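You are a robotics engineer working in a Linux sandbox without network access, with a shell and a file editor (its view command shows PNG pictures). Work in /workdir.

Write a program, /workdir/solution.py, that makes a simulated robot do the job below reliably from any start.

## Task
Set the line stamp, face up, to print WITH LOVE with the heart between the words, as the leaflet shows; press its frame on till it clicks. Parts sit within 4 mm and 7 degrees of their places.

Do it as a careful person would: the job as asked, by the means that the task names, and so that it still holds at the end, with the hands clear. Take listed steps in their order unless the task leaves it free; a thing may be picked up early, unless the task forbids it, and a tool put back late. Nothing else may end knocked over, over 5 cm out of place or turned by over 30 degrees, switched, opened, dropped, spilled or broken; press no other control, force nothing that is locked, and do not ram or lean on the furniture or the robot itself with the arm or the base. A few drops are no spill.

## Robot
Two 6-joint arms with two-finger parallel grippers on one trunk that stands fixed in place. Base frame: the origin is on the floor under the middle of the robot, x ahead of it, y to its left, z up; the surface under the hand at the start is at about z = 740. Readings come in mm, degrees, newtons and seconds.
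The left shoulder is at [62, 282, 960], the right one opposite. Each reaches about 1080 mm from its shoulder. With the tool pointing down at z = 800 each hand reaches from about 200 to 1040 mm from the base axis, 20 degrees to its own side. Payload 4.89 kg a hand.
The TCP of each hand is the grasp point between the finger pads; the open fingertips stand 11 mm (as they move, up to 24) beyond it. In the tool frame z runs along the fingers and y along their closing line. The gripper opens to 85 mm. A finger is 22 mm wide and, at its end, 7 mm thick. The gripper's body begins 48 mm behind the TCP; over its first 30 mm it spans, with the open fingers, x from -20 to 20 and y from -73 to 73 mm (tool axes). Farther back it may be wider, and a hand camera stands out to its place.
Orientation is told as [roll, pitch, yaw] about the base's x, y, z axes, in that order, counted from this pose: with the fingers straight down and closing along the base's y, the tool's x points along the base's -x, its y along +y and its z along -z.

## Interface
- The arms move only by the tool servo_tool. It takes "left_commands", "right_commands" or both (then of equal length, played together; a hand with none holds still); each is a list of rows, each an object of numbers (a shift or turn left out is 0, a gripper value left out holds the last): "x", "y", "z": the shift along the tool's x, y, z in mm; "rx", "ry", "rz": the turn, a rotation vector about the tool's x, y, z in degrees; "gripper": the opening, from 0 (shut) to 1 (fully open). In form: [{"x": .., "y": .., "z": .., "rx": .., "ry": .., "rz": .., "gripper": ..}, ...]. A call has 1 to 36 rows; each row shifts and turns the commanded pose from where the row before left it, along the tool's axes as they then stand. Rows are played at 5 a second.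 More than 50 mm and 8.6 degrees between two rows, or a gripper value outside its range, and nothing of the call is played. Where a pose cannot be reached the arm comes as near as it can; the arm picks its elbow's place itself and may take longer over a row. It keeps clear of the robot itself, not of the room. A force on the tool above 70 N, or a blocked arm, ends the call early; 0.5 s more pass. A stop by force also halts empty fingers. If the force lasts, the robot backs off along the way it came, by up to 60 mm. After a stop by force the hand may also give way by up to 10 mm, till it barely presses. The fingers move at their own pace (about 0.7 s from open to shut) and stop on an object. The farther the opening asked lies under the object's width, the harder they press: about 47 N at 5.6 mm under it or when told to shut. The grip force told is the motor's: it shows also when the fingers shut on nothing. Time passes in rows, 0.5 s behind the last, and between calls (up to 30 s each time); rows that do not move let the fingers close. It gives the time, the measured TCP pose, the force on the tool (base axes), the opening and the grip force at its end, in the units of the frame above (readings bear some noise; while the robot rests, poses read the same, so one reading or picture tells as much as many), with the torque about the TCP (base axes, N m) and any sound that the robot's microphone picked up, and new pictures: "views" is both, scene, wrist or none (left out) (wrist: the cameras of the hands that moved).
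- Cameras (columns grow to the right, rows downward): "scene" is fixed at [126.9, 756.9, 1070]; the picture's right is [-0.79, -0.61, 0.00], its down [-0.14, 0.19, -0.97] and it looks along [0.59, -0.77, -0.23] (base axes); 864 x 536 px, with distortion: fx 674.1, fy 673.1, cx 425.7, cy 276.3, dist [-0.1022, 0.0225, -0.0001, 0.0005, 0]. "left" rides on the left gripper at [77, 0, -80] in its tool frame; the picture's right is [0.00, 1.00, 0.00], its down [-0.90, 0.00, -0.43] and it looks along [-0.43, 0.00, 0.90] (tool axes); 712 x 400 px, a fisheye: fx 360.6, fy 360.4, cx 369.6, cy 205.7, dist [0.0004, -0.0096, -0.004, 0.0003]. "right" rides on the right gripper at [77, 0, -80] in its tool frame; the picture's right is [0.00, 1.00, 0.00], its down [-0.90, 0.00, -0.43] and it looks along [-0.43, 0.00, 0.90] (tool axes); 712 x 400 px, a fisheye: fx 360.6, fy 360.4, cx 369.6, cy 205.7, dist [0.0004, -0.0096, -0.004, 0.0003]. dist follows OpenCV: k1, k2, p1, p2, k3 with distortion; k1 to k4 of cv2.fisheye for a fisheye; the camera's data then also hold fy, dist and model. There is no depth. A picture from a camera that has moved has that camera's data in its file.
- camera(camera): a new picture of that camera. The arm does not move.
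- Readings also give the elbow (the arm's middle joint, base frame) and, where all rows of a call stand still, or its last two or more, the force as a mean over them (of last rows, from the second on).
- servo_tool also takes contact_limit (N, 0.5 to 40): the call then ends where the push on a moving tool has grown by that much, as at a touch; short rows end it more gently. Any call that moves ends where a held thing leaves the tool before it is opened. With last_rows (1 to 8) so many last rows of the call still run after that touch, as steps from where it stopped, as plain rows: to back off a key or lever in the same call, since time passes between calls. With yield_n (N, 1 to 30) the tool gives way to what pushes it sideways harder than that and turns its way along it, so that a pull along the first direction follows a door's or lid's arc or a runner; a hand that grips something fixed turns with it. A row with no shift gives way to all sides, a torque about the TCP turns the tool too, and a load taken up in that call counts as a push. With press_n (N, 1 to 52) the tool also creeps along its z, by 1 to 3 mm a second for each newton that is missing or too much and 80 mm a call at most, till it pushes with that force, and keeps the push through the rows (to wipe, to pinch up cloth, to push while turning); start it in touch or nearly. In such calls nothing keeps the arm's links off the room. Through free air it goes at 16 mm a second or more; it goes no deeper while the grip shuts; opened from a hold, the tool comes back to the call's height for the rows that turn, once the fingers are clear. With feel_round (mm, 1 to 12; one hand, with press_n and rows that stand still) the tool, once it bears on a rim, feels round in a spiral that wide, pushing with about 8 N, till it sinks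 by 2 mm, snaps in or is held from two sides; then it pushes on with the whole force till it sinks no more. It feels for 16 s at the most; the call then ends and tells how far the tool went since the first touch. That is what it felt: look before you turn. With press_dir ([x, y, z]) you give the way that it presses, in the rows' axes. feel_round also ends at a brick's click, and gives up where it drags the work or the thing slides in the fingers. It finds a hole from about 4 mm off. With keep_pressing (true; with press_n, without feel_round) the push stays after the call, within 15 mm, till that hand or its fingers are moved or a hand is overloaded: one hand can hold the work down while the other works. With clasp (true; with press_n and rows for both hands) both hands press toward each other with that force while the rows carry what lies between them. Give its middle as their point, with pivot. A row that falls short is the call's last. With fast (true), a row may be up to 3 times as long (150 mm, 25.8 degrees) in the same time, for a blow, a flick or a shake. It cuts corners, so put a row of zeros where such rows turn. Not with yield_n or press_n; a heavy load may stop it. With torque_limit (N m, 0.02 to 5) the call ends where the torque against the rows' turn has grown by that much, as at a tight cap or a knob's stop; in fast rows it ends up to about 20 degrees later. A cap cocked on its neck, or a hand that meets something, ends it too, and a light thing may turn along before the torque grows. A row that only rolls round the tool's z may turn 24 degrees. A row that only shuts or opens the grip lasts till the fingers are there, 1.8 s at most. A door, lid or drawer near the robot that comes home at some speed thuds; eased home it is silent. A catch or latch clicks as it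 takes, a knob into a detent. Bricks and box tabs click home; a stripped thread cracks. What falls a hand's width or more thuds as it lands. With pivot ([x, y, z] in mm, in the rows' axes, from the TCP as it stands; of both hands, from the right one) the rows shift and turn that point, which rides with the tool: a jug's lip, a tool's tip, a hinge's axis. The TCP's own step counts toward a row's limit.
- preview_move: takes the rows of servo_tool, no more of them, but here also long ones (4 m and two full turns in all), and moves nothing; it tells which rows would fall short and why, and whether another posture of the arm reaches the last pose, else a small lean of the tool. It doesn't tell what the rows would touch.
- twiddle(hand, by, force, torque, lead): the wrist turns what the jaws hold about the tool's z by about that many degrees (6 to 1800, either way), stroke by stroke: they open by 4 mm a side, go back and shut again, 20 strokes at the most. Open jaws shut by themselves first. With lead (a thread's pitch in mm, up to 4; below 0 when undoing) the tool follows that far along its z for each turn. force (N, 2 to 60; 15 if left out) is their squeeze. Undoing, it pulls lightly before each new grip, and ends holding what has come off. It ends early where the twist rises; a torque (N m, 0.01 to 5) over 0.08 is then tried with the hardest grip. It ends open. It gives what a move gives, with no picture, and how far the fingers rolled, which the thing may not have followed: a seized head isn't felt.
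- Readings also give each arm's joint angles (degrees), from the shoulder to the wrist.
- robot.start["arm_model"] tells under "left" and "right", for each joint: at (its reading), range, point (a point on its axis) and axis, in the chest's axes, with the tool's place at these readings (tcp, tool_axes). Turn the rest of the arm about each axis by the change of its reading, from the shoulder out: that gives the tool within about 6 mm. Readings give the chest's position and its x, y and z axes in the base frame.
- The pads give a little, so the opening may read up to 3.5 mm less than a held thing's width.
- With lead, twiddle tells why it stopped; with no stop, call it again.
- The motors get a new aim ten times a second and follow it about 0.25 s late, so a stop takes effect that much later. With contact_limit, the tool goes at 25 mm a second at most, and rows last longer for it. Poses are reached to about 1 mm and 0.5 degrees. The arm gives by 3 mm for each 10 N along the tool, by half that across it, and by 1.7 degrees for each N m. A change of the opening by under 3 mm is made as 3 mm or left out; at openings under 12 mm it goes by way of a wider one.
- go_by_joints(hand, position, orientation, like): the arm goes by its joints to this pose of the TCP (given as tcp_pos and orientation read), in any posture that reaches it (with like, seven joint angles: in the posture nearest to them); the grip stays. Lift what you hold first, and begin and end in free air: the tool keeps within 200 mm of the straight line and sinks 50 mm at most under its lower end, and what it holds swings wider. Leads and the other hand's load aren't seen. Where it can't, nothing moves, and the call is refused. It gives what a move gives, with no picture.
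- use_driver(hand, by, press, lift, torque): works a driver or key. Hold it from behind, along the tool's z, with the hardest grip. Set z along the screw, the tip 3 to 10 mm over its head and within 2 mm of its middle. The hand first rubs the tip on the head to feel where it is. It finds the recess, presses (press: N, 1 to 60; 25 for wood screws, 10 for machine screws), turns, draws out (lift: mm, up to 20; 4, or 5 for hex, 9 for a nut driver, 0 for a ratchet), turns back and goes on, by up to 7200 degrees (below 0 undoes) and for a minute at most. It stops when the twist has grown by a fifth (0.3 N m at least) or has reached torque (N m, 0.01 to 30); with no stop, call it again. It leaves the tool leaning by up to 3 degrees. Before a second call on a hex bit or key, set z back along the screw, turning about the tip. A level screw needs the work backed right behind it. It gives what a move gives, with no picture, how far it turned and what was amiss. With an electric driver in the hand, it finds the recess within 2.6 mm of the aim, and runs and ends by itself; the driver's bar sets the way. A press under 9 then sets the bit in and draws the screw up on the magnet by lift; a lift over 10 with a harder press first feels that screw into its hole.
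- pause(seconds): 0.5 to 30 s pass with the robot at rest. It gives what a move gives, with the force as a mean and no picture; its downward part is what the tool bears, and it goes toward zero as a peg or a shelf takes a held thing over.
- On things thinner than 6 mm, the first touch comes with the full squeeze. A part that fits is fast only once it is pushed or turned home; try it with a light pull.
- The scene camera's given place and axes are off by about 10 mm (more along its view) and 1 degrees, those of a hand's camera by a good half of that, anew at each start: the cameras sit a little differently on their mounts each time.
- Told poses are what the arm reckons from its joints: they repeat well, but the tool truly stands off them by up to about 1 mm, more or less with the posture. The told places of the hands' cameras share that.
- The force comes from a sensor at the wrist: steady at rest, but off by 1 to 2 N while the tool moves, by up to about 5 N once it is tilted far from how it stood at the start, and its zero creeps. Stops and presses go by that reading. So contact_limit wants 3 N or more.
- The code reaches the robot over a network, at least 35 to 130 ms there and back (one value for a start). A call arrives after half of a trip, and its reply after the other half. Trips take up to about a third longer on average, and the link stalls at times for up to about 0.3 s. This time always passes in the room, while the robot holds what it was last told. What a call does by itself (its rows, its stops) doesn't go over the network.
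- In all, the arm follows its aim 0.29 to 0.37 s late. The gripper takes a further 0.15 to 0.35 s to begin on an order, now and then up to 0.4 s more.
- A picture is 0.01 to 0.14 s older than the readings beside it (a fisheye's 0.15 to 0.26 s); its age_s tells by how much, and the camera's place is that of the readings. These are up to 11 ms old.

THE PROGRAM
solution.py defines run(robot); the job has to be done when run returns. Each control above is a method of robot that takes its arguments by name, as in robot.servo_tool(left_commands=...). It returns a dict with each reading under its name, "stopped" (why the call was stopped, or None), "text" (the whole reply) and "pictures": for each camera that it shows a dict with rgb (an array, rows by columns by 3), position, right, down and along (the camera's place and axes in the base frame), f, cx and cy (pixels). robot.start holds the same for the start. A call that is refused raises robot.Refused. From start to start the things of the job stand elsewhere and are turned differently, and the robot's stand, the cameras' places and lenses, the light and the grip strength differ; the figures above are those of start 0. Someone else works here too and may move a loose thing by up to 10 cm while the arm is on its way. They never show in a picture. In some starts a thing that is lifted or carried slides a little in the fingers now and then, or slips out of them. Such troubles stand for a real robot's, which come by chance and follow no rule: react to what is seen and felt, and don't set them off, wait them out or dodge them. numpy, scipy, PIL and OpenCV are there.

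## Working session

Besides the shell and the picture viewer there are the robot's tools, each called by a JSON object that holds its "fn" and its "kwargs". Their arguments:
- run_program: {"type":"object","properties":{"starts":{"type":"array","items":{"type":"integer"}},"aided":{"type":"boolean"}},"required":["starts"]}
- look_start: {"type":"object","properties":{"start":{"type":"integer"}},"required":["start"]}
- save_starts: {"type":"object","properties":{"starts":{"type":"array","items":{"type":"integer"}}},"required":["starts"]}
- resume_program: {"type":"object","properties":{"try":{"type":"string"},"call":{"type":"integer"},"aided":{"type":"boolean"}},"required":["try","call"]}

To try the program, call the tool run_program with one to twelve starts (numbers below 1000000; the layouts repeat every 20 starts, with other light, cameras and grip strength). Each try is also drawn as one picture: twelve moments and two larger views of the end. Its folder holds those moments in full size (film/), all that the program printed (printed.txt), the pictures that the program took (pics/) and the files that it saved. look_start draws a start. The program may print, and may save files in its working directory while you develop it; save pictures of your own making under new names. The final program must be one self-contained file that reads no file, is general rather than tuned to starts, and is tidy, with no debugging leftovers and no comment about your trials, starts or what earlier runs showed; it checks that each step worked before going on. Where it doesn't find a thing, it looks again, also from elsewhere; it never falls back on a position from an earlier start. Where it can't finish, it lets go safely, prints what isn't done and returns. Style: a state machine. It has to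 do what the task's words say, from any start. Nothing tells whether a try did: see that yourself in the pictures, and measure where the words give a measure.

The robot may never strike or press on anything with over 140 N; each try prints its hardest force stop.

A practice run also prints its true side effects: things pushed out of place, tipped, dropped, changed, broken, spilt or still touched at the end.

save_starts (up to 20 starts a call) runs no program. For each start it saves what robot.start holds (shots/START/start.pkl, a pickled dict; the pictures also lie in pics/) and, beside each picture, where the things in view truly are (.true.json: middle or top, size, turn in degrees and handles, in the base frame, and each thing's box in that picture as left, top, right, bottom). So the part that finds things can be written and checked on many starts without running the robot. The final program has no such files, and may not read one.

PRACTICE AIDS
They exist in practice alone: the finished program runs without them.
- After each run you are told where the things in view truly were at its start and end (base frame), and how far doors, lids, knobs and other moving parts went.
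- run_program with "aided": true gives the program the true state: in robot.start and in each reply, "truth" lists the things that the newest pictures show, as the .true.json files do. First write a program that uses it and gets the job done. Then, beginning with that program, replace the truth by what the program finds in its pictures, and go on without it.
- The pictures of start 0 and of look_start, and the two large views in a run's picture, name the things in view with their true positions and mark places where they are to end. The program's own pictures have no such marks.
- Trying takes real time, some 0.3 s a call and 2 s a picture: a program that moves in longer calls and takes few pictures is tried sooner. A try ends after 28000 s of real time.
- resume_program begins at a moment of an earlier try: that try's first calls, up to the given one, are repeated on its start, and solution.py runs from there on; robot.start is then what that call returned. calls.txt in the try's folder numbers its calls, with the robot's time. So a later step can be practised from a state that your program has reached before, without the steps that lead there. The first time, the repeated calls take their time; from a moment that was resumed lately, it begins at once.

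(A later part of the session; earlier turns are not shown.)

View /workdir/runs/002_start3/pics/000_left.png

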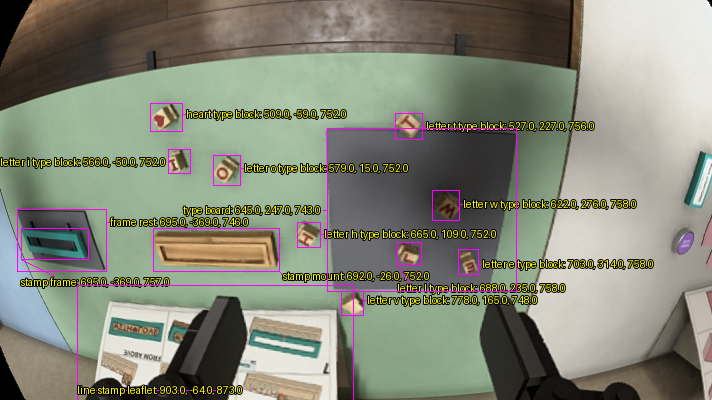

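```bash
cd /workdir; ls runs runs/*; python3 -c "
import cv2, sys; print(cv2.__version__)
import numpy, scipy; print(numpy.__version__, scipy.__version__)"; pip list 2>/dev/null; which gcc g++ cc; free -g; fc-list | head
```

```text
runs:
002_start3

runs/002_start3:
pics
4.12.0
2.3.5 1.16.1
               total        used        free      shared  buff/cache   available
Mem:               3           0           3           0           0           3
Swap:              0           0           0which: no gcc in (/usr/local/sbin:/usr/local/bin:/usr/sbin:/usr/bin:/sbin:/bin)
which: no g++ in (/usr/local/sbin:/usr/local/bin:/usr/sbin:/usr/bin:/sbin:/bin)
which: no cc in (/usr/local/sbin:/usr/local/bin:/usr/sbin:/usr/bin:/sbin:/bin)
bash: fc-list: command not found
```

```bash
cd /workdir; cat > w/mini.py <<'EOF'
import numpy as np, cv2, pickle, json
from scipy.spatial.transform import Rotation as Rot
R0=np.diag([-1.,1,-1])
def ori2R(o): return Rot.from_euler('xyz',o,degrees=True).as_matrix()@R0
def R2ori(R): return Rot.from_matrix(R@R0).as_euler('xyz',degrees=True)
class A:
    def __init__(s,robot):
        s.r=robot; s.last=robot.start; s.n=0; s.truth={}
        s.upd(robot.start)
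    def upd(s,rep):
        s.last=rep
        tr=rep.get('truth')
        if tr:
            for t in (tr['things'] if isinstance(tr,dict) else tr): s.truth[t['name']]=t
    def pose(s,h): return np.array(s.last[h+'_tcp_pos'],float), ori2R(s.last[h+'_orientation'])
    def rows(s,h,p,R,step=40,ang=8,g=None,frm=None):
        p0,Ra=frm or s.pose(h)
        rv=Rot.from_matrix(Ra.T@R).as_rotvec(degrees=True)
        n=max(1,int(np.ceil(max(np.linalg.norm(p-p0)/step,np.linalg.norm(rv)/ang))))
        out=[];Rc=Ra
        for i in range(n):
            d=Rc.T@((p-p0)/n)
            row=dict(x=d[0],y=d[1],z=d[2],rx=rv[0]/n,ry=rv[1]/n,rz=rv[2]/n)
            if g is not None: row['gripper']=g
            out.append({k:float(v) for k,v in row.items()})
            Rc=Rc@Rot.from_rotvec(rv/n,degrees=True).as_matrix()
        return out
    def go(s,h,p,o,g=None,step=40,ang=8,**kw):
        R=ori2R(o) if np.ndim(o)==1 else o
        p=np.array(p,float)
        rows=s.rows(h,p,R,step,ang,g)
        for i in range(0,len(rows),36):
            s.upd(s.r.servo_tool(**{h+'_commands':rows[i:i+36]},**kw))
        q,Q=s.pose(h)
        print(h,'go',p.round(1),'err',(q-p).round(2),Rot.from_matrix(R.T@Q).as_rotvec(degrees=True).round(2),'F',s.last[h+'_wrist_force'],'open',s.last[h+'_opening'],s.last[h+'_grasp_force'],'stop',s.last['stopped'],'t',s.last['t'])
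    def pic(s,c,name):
        rep=s.r.camera(camera=c)
        tr=rep.get('truth')
        if tr:
            for t in (tr['things'] if isinstance(tr,dict) else tr): s.truth[t['name']]=t
        pickle.dump((rep['pictures'][c],dict(s.truth),{k:v for k,v in s.last.items() if k not in('pictures',)}),open(name+'.pkl','wb'))
        return rep
EOF
cat w/mini.py > solution.py; cat >> solution.py <<'EOF'
def run(robot):
    a=A(robot)
    print(type(robot.start.get('truth')), str(robot.start.get('truth'))[:600])
    T=dict(a.truth)
    a.go('right',[550,-450,1000],[0,0,0])
    m=np.array(T['stamp mount']['centre'])
    lf=np.array(T['line stamp leaflet']['centre'])
    a.go('left',[lf[0]-200,lf[1]+100,1000],[0,-40,0]); rep=a.pic('left','leaf0'); print(rep['text']); print(rep.keys())
    a.go('left',[lf[0]-130,lf[1]+100,920],[0,-30,0]); a.pic('left','leaf1')
    a.go('left',[lf[0]-130,lf[1]-100,920],[0,-30,0]); a.pic('left','leaf2')
    a.go('left',[lf[0]-150,lf[1]-100,850],[0,-30,0]); a.pic('left','leaf3')
    a.go('left',[m[0],m[1],830],[0,0,0]); a.pic('left','mount0')
    a.go('left',[m[0]+30,m[1],800],[0,0,0]); a.pic('left','mount1')
    a.go('left',[m[0],m[1]+40,800],[0,0,-80]); a.pic('left','mount2')
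    a.go('left',[m[0],m[1]+40,850],[0,0,0])
    for n in T:
        if 'type block' in n:
            c=np.array(T[n]['centre'])
            a.go('left',[c[0]+15,c[1],805],[0,0,0]); a.pic('left','b_'+n.replace(' ','_'))
    a.go('left',[500,400,950],[0,0,0])
    f=np.array(T['stamp frame']['centre'])
    a.go('right',[f[0],f[1],830],[0,0,0]); a.pic('right','frame0')
    a.go('right',[f[0]-60,f[1]+40,800],[0,-30,0]); a.pic('right','frame1')
    a.go('right',[f[0]-60,f[1]+40,900],[0,0,0])
    print(a.last['text'])
EOF
```

```text
(no output)
```

{"fn": "run_program", "kwargs": {"starts": [3], "aided": true}}

```text
start 3: the program ran to its end; ended at 50 s after 40 calls; force stops 0; side effects: none; picture: runs/003_start3/film.png
truly, at the start (base frame, mm): stamp mount middle [692.0, -26.0, 752.0], turned -88.0 degrees; letter w type block middle [622.0, 276.0, 758.0], turned -125.0 degrees; letter i type block middle [566.0, -50.0, 752.0], turned -76.0 degrees; letter t type block middle [527.0, 227.0, 756.0], turned 138.0 degrees; letter h type block middle [665.0, 109.0, 752.0], turned 146.0 degrees; heart type block middle [509.0, -59.0, 752.0], turned -152.0 degrees; letter l type block middle [688.0, 235.0, 758.0], turned -22.0 degrees; letter o type block middle [579.0, 15.0, 752.0], turned 51.0 degrees; letter v type block middle [778.0, 165.0, 748.0], turned 33.0 degrees; letter e type block middle [703.0, 314.0, 758.0], turned 115.0 degrees; stamp frame middle [695.0, -369.0, 757.0], turned -90.0 degrees; type board middle [645.0, 247.0, 743.0], turned -90.0 degrees; frame rest middle [695.0, -369.0, 746.0], turned -90.0 degrees; line stamp leaflet middle [903.0, -64.0, 873.0], turned -86.0 degrees
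truly, at the end (base frame, mm): stamp mount middle [692.0, -26.0, 752.0], turned -88.0 degrees; letter w type block middle [622.0, 276.0, 758.0], turned -125.0 degrees; letter i type block middle [566.0, -50.0, 752.0], turned -76.0 degrees; letter t type block middle [527.0, 227.0, 756.0], turned 138.0 degrees; letter h type block middle [665.0, 109.0, 752.0], turned 146.0 degrees; heart type block middle [509.0, -59.0, 752.0], turned -152.0 degrees; letter l type block middle [688.0, 235.0, 758.0], turned -22.0 degrees; letter o type block middle [579.0, 15.0, 752.0], turned 51.0 degrees; letter v type block middle [778.0, 165.0, 748.0], turned 33.0 degrees; letter e type block middle [703.0, 314.0, 758.0], turned 115.0 degrees; stamp frame middle [695.0, -369.0, 757.0], turned -90.0 degrees; frame rest middle [695.0, -369.0, 746.0], turned -90.0 degrees; type board middle [645.0, 247.0, 743.0], turned -90.0 degrees; line stamp leaflet middle [903.0, -64.0, 873.0], turned -86.0 degrees; end wall middle [675.0, -727.0, 783.0], turned -90.0 degrees; front panel middle [583.0, -758.0, 779.0], turned 90.0 degrees
] F [-0.2, -0.4, 0.5] open 85.3 0.1 stop None t 11.2
left go [692.  14. 800.] err [ 0.5 -0.7  0.7] [0.  0.  0.3] F [0.9, -0.6, 0.1] open 85.3 0.1 stop None t 14.2
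left go [692.  14. 850.] err [-0.2  0.3  0.5] [-0.3  0.1 -0.1] F [0.6, 0.0, 0.3] open 85.3 0.1 stop None t 17.1
left go [637. 276. 805.] err [-1.   0.1 -0.9] [ 0.1 -0.2  0. ] F [0.4, -0.9, 0.5] open 85.3 0.0 stop None t 19.2
left go [581. -50. 805.] err [1.3 0.7 0.3] [0. 0. 0.] F [0.4, 0.2, -0.1] open 85.3 0.0 stop None t 22.7
left go [542. 227. 805.] err [-0.3 -0.6  0.3] [-0.1 -0.1 -0. ] F [-0.4, -0.1, -0.5] open 85.3 0.1 stop None t 25.8
left go [680. 109. 805.] err [-0.4  1.3 -0.6] [ 0.  -0.1  0. ] F [0.1, 0.4, -0.2] open 85.3 0.0 stop None t 28.5
left go [524. -59. 805.] err [ 0.  -0.7  1.2] [ 0.1  0.2 -0.1] F [0.5, 0.2, 0.0] open 85.3 0.1 stop None t 30.5
left go [703. 235. 805.] err [ 0.8 -1.  -0.3] [ 0.2  0.1 -0. ] F [-0.1, 0.1, 0.0] open 85.3 0.0 stop None t 34.0
left go [594.  15. 805.] err [-0.2  0.3 -0.4] [-0.1  0.1 -0.1] F [0.4, 0.0, 0.1] open 85.3 0.0 stop None t 37.0
left go [793. 165. 805.] err [ 0.5 -0.6  0.3] [-0.1  0.  -0.1] F [0.3, -0.3, -0.1] open 85.3 0.1 stop None t 40.1
left go [718. 314. 805.] err [0.2 0.1 0.8] [-0.  -0.2 -0.1] F [0.7, -0.5, 0.2] open 85.3 0.1 stop None t 42.1
left go [500. 400. 950.] err [0.3 0.4 0.1] [0.2 0.  0.4] F [0.8, 0.4, -0.6] open 85.3 0.0 stop None t 44.3
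right go [ 695. -369.  830.] err [ 0.1 -0.3  0.5] [ 0.1  0.2 -0.1] F [-0.8, -0.2, -0.2] open 85.3 0.0 stop None t 46.2
right go [ 635. -329.  800.] err [-0.3  0.1 -0.3] [ 0.  -0.2  0. ] F [2.1, -0.5, 0.2] open 85.3 0.1 stop None t 47.9
right go [ 635. -329.  900.] err [ 0.4 -0.7  0.5] [-0.2 -0.3  0.2] F [0.0, 0.1, 0.4] open 85.3 0.0 stop None t 49.5
t: 49.5
left_tcp_pos: [500.5, 400.4, 950.2]
left_orientation: [-0.1, 0.2, -0.4]
left_wrist_force: [0.3, -0.4, 0.1]
left_wrist_torque: [0.07, 0.04, -0.01]
left_opening: 85.3
left_grasp_force: 0.1
left_joint angles: [-15.2, -2.8, 0.0, 122.1, 119.1, 90.0, -15.6]
left_elbow: [40.8, 408.1, 1384.0]
right_tcp_pos: [635.4, -329.7, 900.5]
right_orientation: [0.2, -0.3, -0.2]
right_wrist_force: [0.0, 0.1, 0.4]
right_wrist_torque: [-0.02, 0.01, -0.01]
right_opening: 85.3
right_grasp_force: 0.0
right_joint angles: [-4.5, 19.3, 0.0, 104.7, 124.2, 89.8, -4.3]
right_elbow: [200.9, -424.1, 1361.1]
right joints allow a turn about the tool's z of: [180.0, -170.0]
chest position: [0.1, -0.1, 960.0]
chest axes: [[1.0, 0.0, -0.0001], [0.0, 1.0, 0.0], [0.0001, 0.0, 1.0]]
```

```bash
cd /workdir; ls runs/003_start3 runs/003_start3/*/; head -c 4000 runs/003_start3/printed.txt; head -20 runs/003_start3/calls.txt | cut -c1-300
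```

```text
runs/003_start3:
b_heart_type_block.pkl
b_letter_e_type_block.pkl
b_letter_h_type_block.pkl
b_letter_i_type_block.pkl
b_letter_l_type_block.pkl
b_letter_o_type_block.pkl
b_letter_t_type_block.pkl
b_letter_v_type_block.pkl
b_letter_w_type_block.pkl
calls.txt
film
film.png
frame0.pkl
frame1.pkl
leaf0.pkl
leaf1.pkl
leaf2.pkl
leaf3.pkl
mount0.pkl
mount1.pkl
mount2.pkl
pics
printed.txt
solution.py

runs/003_start3/film/:
00_0s.png
01_5s.png
02_11s.png
03_11s.png
04_17s.png
05_23s.png
06_28s.png
07_34s.png
08_40s.png
09_40s.png
10_46s.png
11_50s.png

runs/003_start3/pics/:
000_left.json
000_left.png
000_right.json
000_right.png
000_scene.json
000_scene.png
003_left.json
003_left.png
006_left.json
006_left.png
008_left.json
008_left.png
010_left.json
010_left.png
012_left.json
012_left.png
015_left.json
015_left.png
017_left.json
017_left.png
021_left.json
021_left.png
024_left.json
024_left.png
026_left.json
026_left.png
029_left.json
029_left.png
031_left.json
031_left.png
034_left.json
034_left.png
036_left.json
036_left.png
039_left.json
039_left.png
041_left.json
041_left.png
045_right.json
045_right.png
047_right.json
047_right.png
<class 'list'> [{'name': 'stamp mount', 'centre': [692.0, -26.0, 752.0], 'size': [179.0, 46.0, 24.0], 'yaw': -88.0, 'tilt': 0, 'foot_top_z': [740.0, 764.0]}, {'name': 'letter w type block', 'centre': [622.0, 276.0, 758.0], 'size': [22.0, 25.0, 24.0], 'yaw': -125.0, 'tilt': 0, 'foot_top_z': [746.0, 770.0]}, {'name': 'letter i type block', 'centre': [566.0, -50.0, 752.0], 'size': [12.0, 25.0, 24.0], 'yaw': -76.0, 'tilt': 0, 'foot_top_z': [740.0, 764.0]}, {'name': 'letter t type block', 'centre': [527.0, 227.0, 756.0], 'size': [16.0, 25.0, 24.0], 'yaw': 138.0, 'tilt': 20, 'foot_top_z': [740.0, 772.0]}, {'name':
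right go [ 550. -450. 1000.] err [ 0.2  0.  -0.2] [-0.2  0.   0. ] F [-0.1, 0.9, -0.4] open 85.3 0.0 stop None t 1.7
left go [ 703.   36. 1000.] err [ 0.1 -0.2  0.1] [-0.14 -0.    0.31] F [1.0, 2.5, -0.5] open 85.3 0.0 stop None t 3.8
taken
dict_keys(['stopped', 'text', 'taken', 'truth', 'pictures'])
left go [773.  36. 920.] err [-0.2  0.5 -0.6] [ 0.15 -0.   -0.43] F [1.7, 1.7, -0.4] open 85.3 0.0 stop None t 5.2
left go [ 773. -164.  920.] err [-0.3 -0.5 -0.2] [-0.1  -0.1   0.17] F [1.9, 1.4, 0.6] open 85.3 0.1 stop None t 7.2
left go [ 753. -164.  850.] err [0.2 0.1 0.2] [ 0.1  -0.2   0.17] F [1.9, 1.6, 0.0] open 85.3 0.0 stop None t 8.4
left go [692. -26. 830.] err [-0.5  0.   0.6] [ 0.2 -0.  -0.2] F [0.5, 0.2, 0.3] open 85.3 0.0 stop None t 9.9
left go [722. -26. 800.] err [-0.2  0.2 -1.2] [ 0.1  0.2 -0.1] F [-0.2, -0.4, 0.5] open 85.3 0.1 stop None t 11.2
left go [692.  14. 800.] err [ 0.5 -0.7  0.7] [0.  0.  0.3] F [0.9, -0.6, 0.1] open 85.3 0.1 stop None t 14.2
left go [692.  14. 850.] err [-0.2  0.3  0.5] [-0.3  0.1 -0.1] F [0.6, 0.0, 0.3] open 85.3 0.1 stop None t 17.1
left go [637. 276. 805.] err [-1.   0.1 -0.9] [ 0.1 -0.2  0. ] F [0.4, -0.9, 0.5] open 85.3 0.0 stop None t 19.2
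left go [581. -50. 805.] err [1.3 0.7 0.3] [0. 0. 0.] F [0.4, 0.2, -0.1] open 85.3 0.0 stop None t 22.7
left go [542. 227. 805.] err [-0.3 -0.6  0.3] [-0.1 -0.1 -0. ] F [-0.4, -0.1, -0.5] open 85.3 0.1 stop None t 25.8
left go [680. 109. 805.] err [-0.4  1.3 -0.6] [ 0.  -0.1  0. ] F [0.1, 0.4, -0.2] open 85.3 0.0 stop None t 28.5
left go [524. -59. 805.] err [ 0.  -0.7  1.2] [ 0.1  0.2 -0.1] F [0.5, 0.2, 0.0] open 85.3 0.1 stop None t 30.5
left go [703. 235. 805.] err [ 0.8 -1.  -0.3] [ 0.2  0.1 -0. ] F [-0.1, 0.1, 0.0] open 85.3 0.0 stop None t 34.0
left go [594.  15. 805.] err [-0.2  0.3 -0.4] [-0.1  0.1 -0.1] F [0.4, 0.0, 0.1] open 85.3 0.0 stop None t 37.0
left go [793. 165. 805.] err [ 0.5 -0.6  0.3] [-0.1  0.  -0.1] F [0.3, -0.3, -0.1] open 85.3 0.1 stop None t 40.1
left go [718. 314. 805.] err [0.2 0.1 0.8] [-0.  -0.2 -0.1] F [0.7, -0.5, 0.2] open 85.3 0.1 stop None t 42.1
left go [500. 400. 950.] err [0.3 0.4 0.1] [0.2 0.  0.4] F [0.8, 0.4, -0.6] open 85.3 0.0 stop None t 44.3
right go [ 695. -369.  830.] err [ 0.1 -0.3  0.5] [ 0.1  0.2 -0.1] F [-0.8, -0.2, -0.2] open 85.3 0.0 stop None t 46.2
right go [ 635. -329.  800.] err [-0.3  0.1 -0.3] [ 0.  -0.2  0. ] F [2.1, -0.5, 0.2] open 85.3 0.1 stop None t 47.9
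right go [ 635. -329.  900.] err [ 0.4 -0.7  0.5] [-0.2 -0.3  0.2] F [0.0, 0.1, 0.4] open 85.3 0.0 stop None t 49.5
t: 49.5
left_tcp_pos: [500.5, 400.4, 950.2]
left_orientation: [-0.1, 0.2, -0.4]
left_wrist_force: [0.3, -0.4, 0.1]
left_wrist_torque: [0.07, 0.04, -0.01]
left_opening: 85.3
left_grasp_force: 0.1
left_joint angles: [-15.2, -2.8, 0.0, 122.1, 119.1, 90.0, -15.6]
left_elbow: [40.8, 408.1, 1384.0]
right_tcp_pos: [635.4, -329.7, 900.5]
right_orientation: [0.2, -0.3, -0.2]
right_wrist_force: [0.0, 0.1, 0.4]
right_wrist_torque: [-0.02, 0.01, -0.01]
right_opening: 85.3
right_grasp_force: 0.0
right_joint angles: [-4.5, 19.3, 0.0, 104.7, 124.2, 89.8, -4.3]
right_elbow: [200.9, -424.1, 1361.1]
right joints allow a turn about the tool's z of: [180.0, -170.0]
chest position: [0.1, -0.1, 960.0]
chest axes: [[1.0, 0.0, -0.0001], [0.0, 1.0, 0.0], [0.0001, 0.0, 1.0]]
1 1.7 s servo_tool
2 3.8 s servo_tool
3 3.9 s camera
4 5.2 s servo_tool
5 5.2 s camera
6 7.2 s servo_tool
7 7.2 s camera
8 8.4 s servo_tool
9 8.4 s camera
10 9.9 s servo_tool
11 10.0 s camera
12 11.2 s servo_tool
13 11.2 s camera
14 14.2 s servo_tool
15 14.2 s camera
16 17.1 s servo_tool
17 19.2 s servo_tool
18 19.3 s camera
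19 22.7 s servo_tool
20 22.8 s camera
```

```bash
cd /workdir; cat > w/mont.py <<'EOF'
import cv2,sys,numpy as np
# usage: mont.py out cols scale files...
out,cols,sc=sys.argv[1],int(sys.argv[2]),float(sys.argv[3])
ims=[]
for f in sys.argv[4:]:
    crop=None
    if '@' in f: f,c=f.split('@'); crop=[int(x) for x in c.split(',')]
    im=cv2.imread(f)
    if crop: im=im[crop[1]:crop[3],crop[0]:crop[2]]
    im=cv2.resize(im,None,fx=sc,fy=sc,interpolation=cv2.INTER_CUBIC if sc>1 else cv2.INTER_AREA)
    cv2.putText(im,f.split('/')[-1][:-4],(3,12),0,.45,(0,255,255),1)
    ims.append(im)
H=max(i.shape[0] for i in ims);W=max(i.shape[1] for i in ims)
ims=[cv2.copyMakeBorder(i,0,H-i.shape[0],0,W-i.shape[1],0) for i in ims]
while len(ims)%cols: ims.append(np.zeros_like(ims[0]))
cv2.imwrite(out,np.vstack([np.hstack(ims[i:i+cols]) for i in range(0,len(ims),cols)]))
EOF
P=runs/003_start3/pics; python3 w/mont.py w/a.png 2 1.35 $P/003_left.png $P/006_left.png $P/008_left.png $P/010_left.png $P/012_left.png $P/015_left.png;  ls $P/*.png | tr '\n' ' '
```

```text
runs/003_start3/pics/000_left.png runs/003_start3/pics/000_right.png runs/003_start3/pics/000_scene.png runs/003_start3/pics/003_left.png runs/003_start3/pics/006_left.png runs/003_start3/pics/008_left.png runs/003_start3/pics/010_left.png runs/003_start3/pics/012_left.png runs/003_start3/pics/015_left.png runs/003_start3/pics/017_left.png runs/003_start3/pics/021_left.png runs/003_start3/pics/024_left.png runs/003_start3/pics/026_left.png runs/003_start3/pics/029_left.png runs/003_start3/pics/031_left.png runs/003_start3/pics/034_left.png runs/003_start3/pics/036_left.png runs/003_start3/pics/039_left.png runs/003_start3/pics/041_left.png runs/003_start3/pics/045_right.png runs/003_start3/pics/047_right.png 
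```

View /workdir/w/a.png

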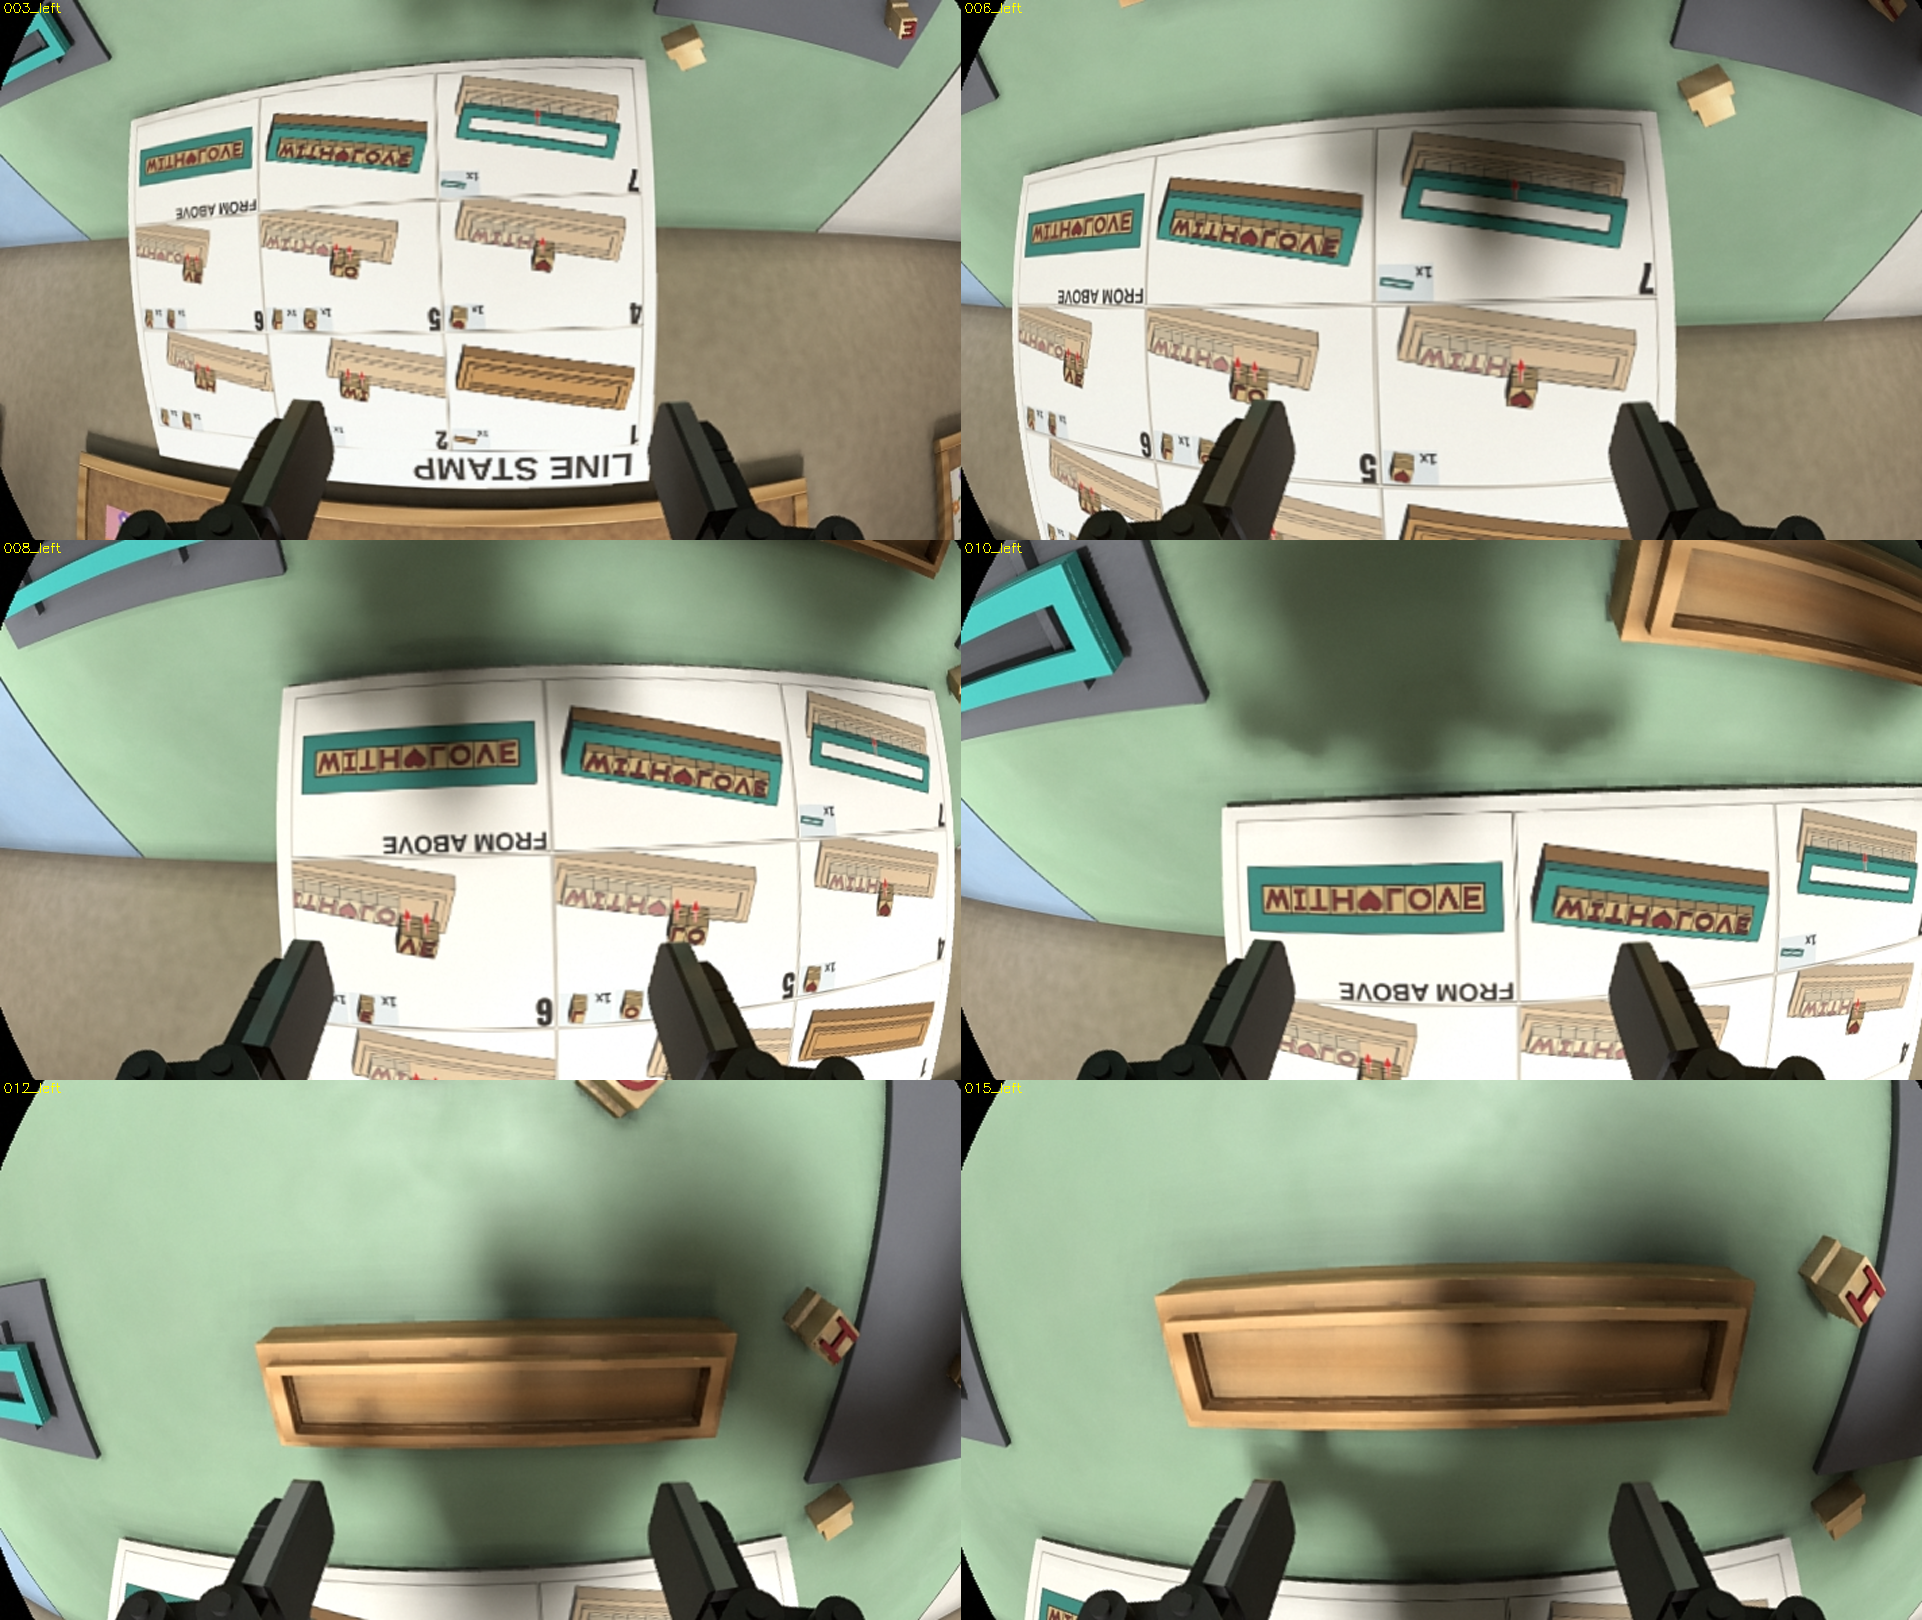

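```bash
cd /workdir; P=runs/003_start3/pics; python3 w/mont.py w/a.png 3 3 $(for i in 018 021 024 026 029 031 034 036 039 041; do [ -f $P/${i}_left.png ] && echo $P/${i}_left.png@270,100,470,290; done); python3 w/mont.py w/b.png 2 1.35 $P/017_left.png $P/045_right.png $P/047_right.png $P/039_left.png
```

```text
(no output)
```

View /workdir/w/a.png

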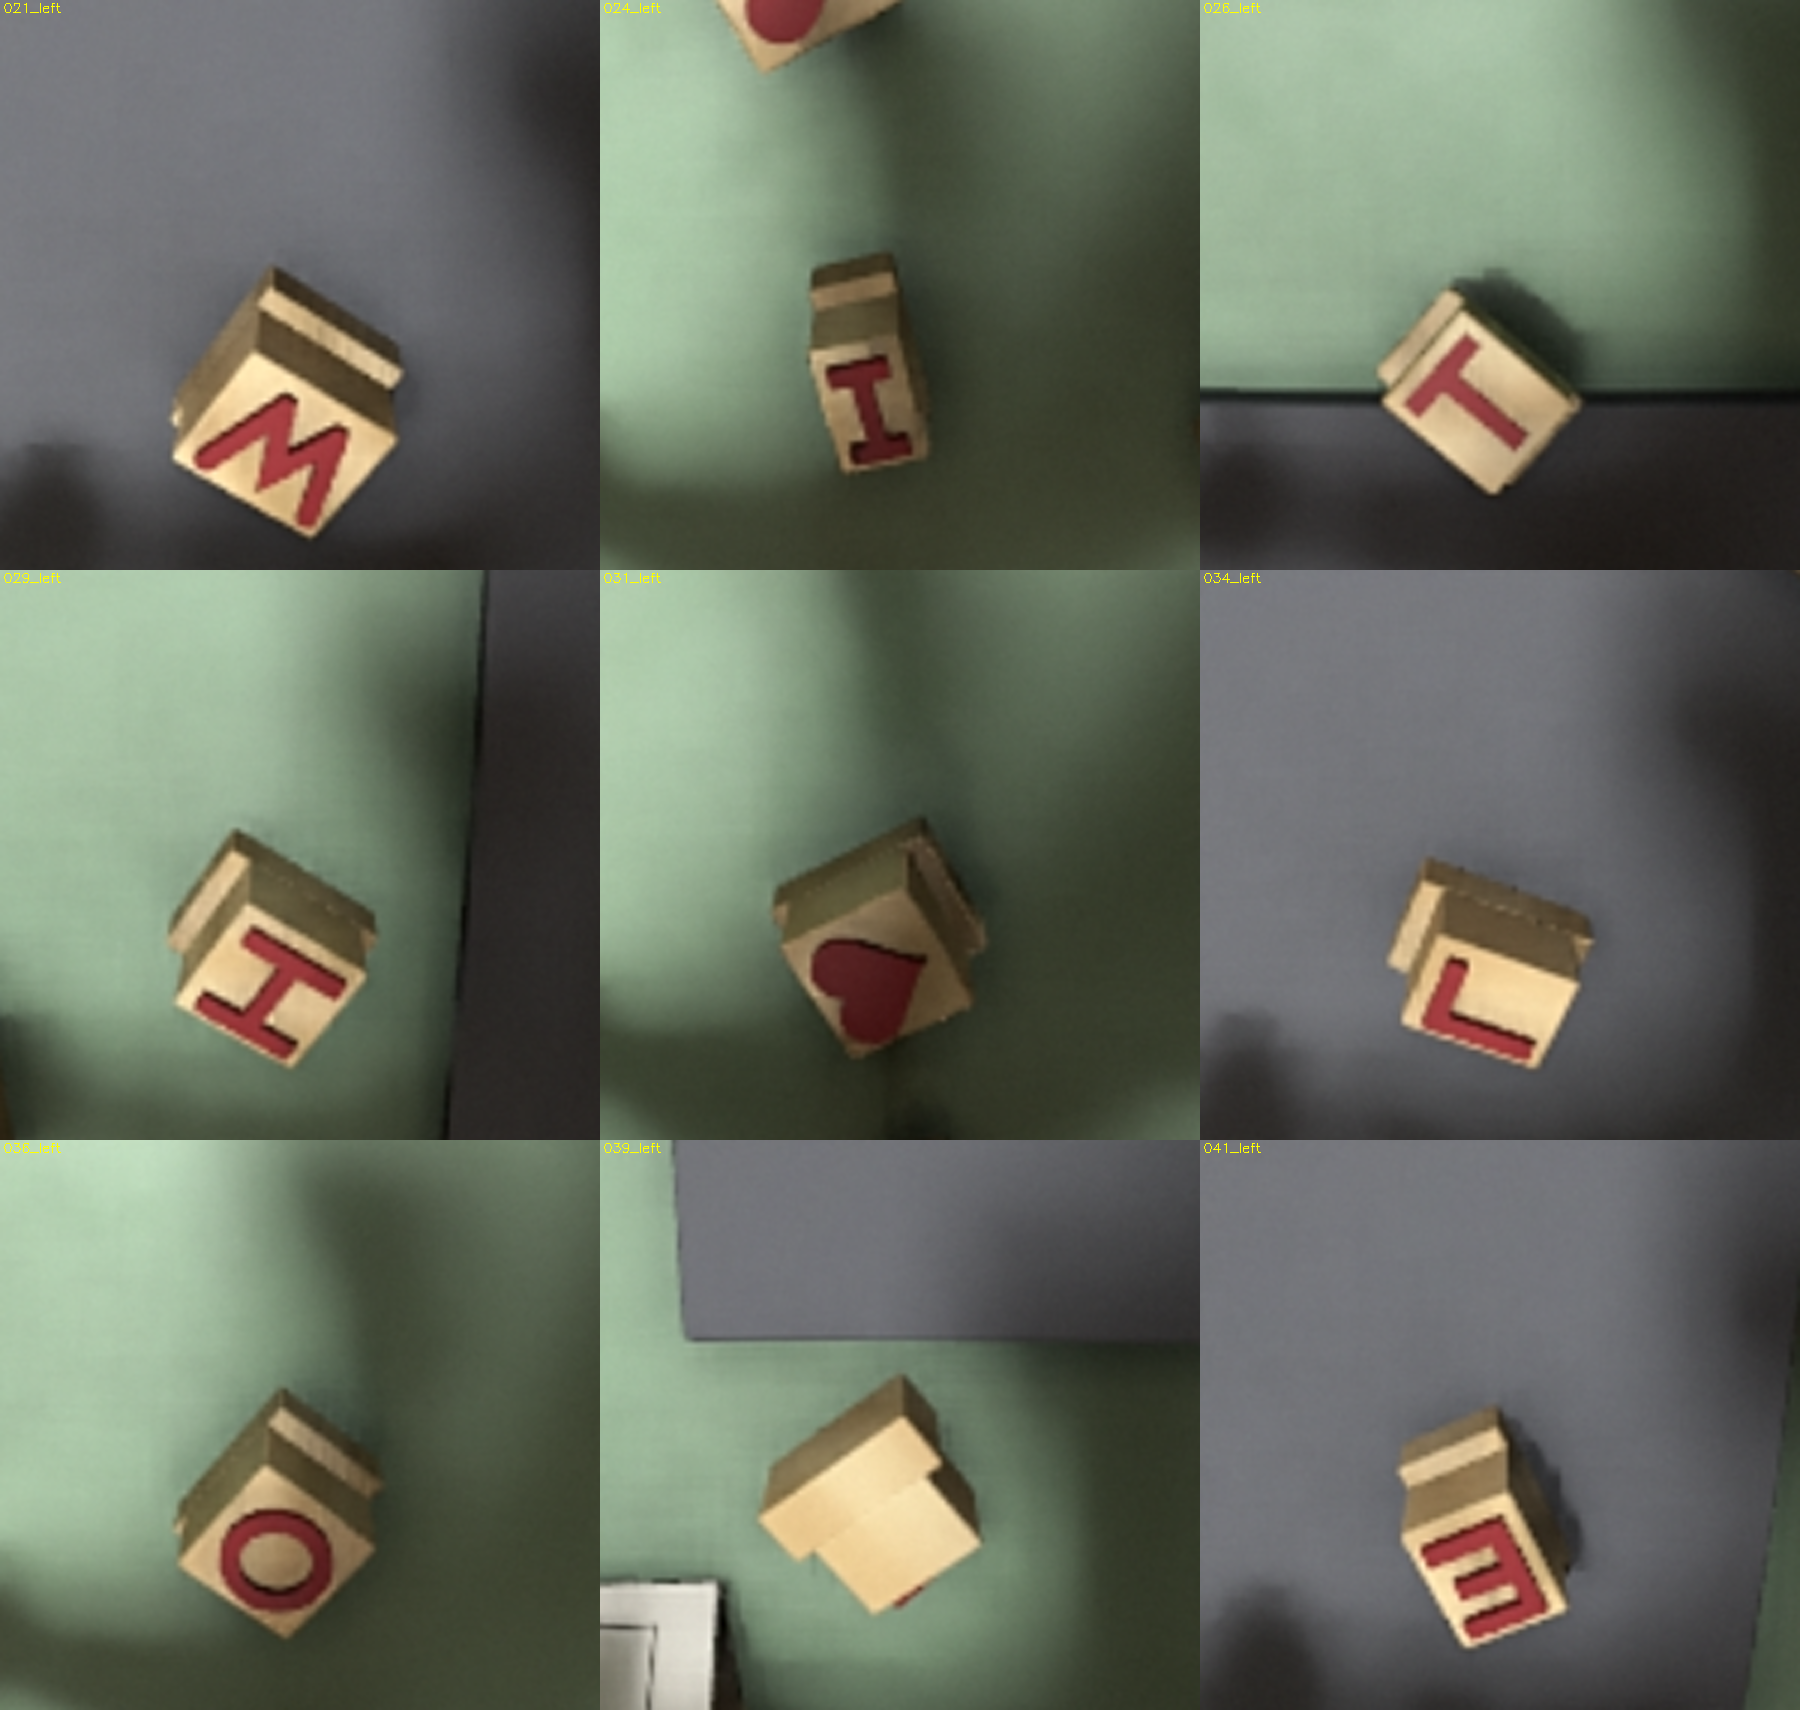

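View /workdir/w/b.png

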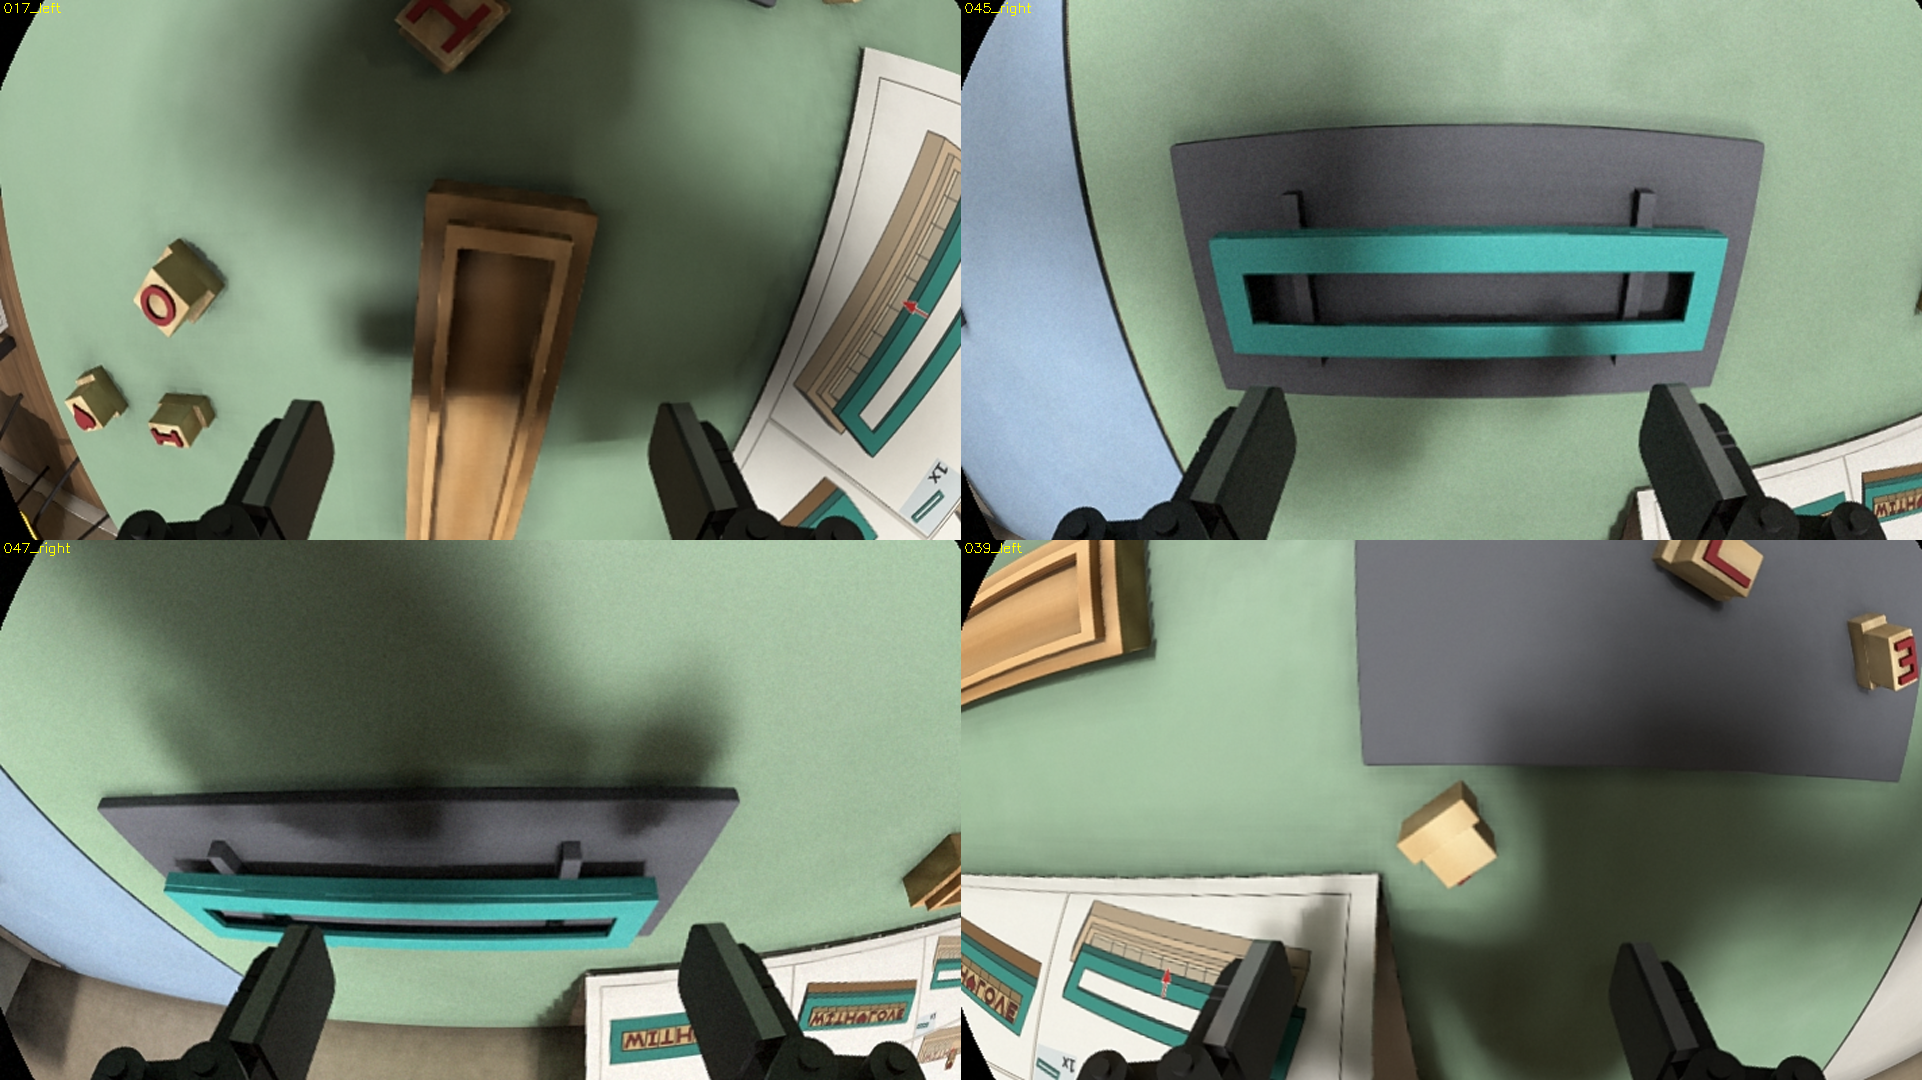

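```bash
cd /workdir; cat w/mini.py > solution.py; cat >> solution.py <<'EOF'
def look(a,h,target,yaw,pitch,dist,name,g=None):
    R=ori2R([0,pitch,yaw])
    ax=np.array([-.43,0,.90]); ax/=np.linalg.norm(ax)
    p=np.array(target,float)-R@(np.array([77,0,-80.])+ax*dist)
    a.go(h,p,R,g=g)
    a.upd(a.r.servo_tool(**{h+'_commands':[{}]}))
    a.pic(h,name)
def run(robot):
    a=A(robot)
    T=dict(a.truth)
    a.go('right',[450,-550,1000],[0,0,0])
    m=np.array(T['stamp mount']['centre']); print(T['stamp mount'])
    a.go('left',[600,0,900],[0,0,0])
    for k in range(6):
        a.go('left',[600,0,900],[0,0,0])
    for d in [.3,.3,.3,.3,-.3,-.3,-.3,-.3,0,0]:
        a.upd(robot.servo_tool(left_commands=[{'y':d}])); print(d,a.last['left_tcp_pos'],a.last['left_orientation'])
    for g in [1,.7,.5,.35,.25,.1,0,1]:
        a.upd(robot.servo_tool(left_commands=[{'gripper':g},{},{}])); print(g,a.last['left_tcp_pos'],a.last['left_opening'],a.last['left_grasp_force'],a.last['t'])
        a.pic('left',f'fing{int(g*100)}')
    k=0
    for yaw,pitch,d in [(-120,0,190),(-60,0,170),(0,0,160),(0,-20,180),(0,25,190),(60,0,170),(120,0,190),(60,25,200),(0,0,300)]:
        look(a,'left',m+[0,0,10],yaw,pitch,d,f'm{k}'); k+=1
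    u=np.array([np.cos(np.radians(T['stamp mount']['yaw'])),np.sin(np.radians(T['stamp mount']['yaw'])),0])
    for s,yaw,pitch,d in [(60,0,0,135),(-60,0,0,135),(-60,-50,-15,135),(60,50,-15,135),(70,-90,0,135),(-70,90,0,135)]:
        a.go('left',a.pose('left')[0]*[1,1,0]+[0,0,830],a.pose('left')[1])
        look(a,'left',m+s*u+[0,0,10],yaw,pitch,d,f'm{k}'); k+=1
    a.go('left',[600,0,850],[0,0,0])
    k=0
    for yaw,pitch,d in [(0,0,170),(60,0,170),(-60,0,170),(-120,0,170),(0,25,170),(0,-20,170)]:
        look(a,'left',[745,247,765],yaw,pitch,d,f'b{k}'); k+=1
    a.go('left',[450,500,1000],[0,0,0])
    f=np.array(T['stamp frame']['centre']); k=0
    for yaw,pitch,d in [(0,0,160),(60,0,170),(120,0,170),(-60,0,170),(0,-30,170),(0,25,180),(0,0,300)]:
        look(a,'right',f,yaw,pitch,d,f'f{k}'); k+=1
    print(robot.preview_move(right_commands=[{'x':-600}])['text'])
    print(robot.preview_move(right_commands=[{'x':-10}]))
EOF
```

```text
(no output)
```

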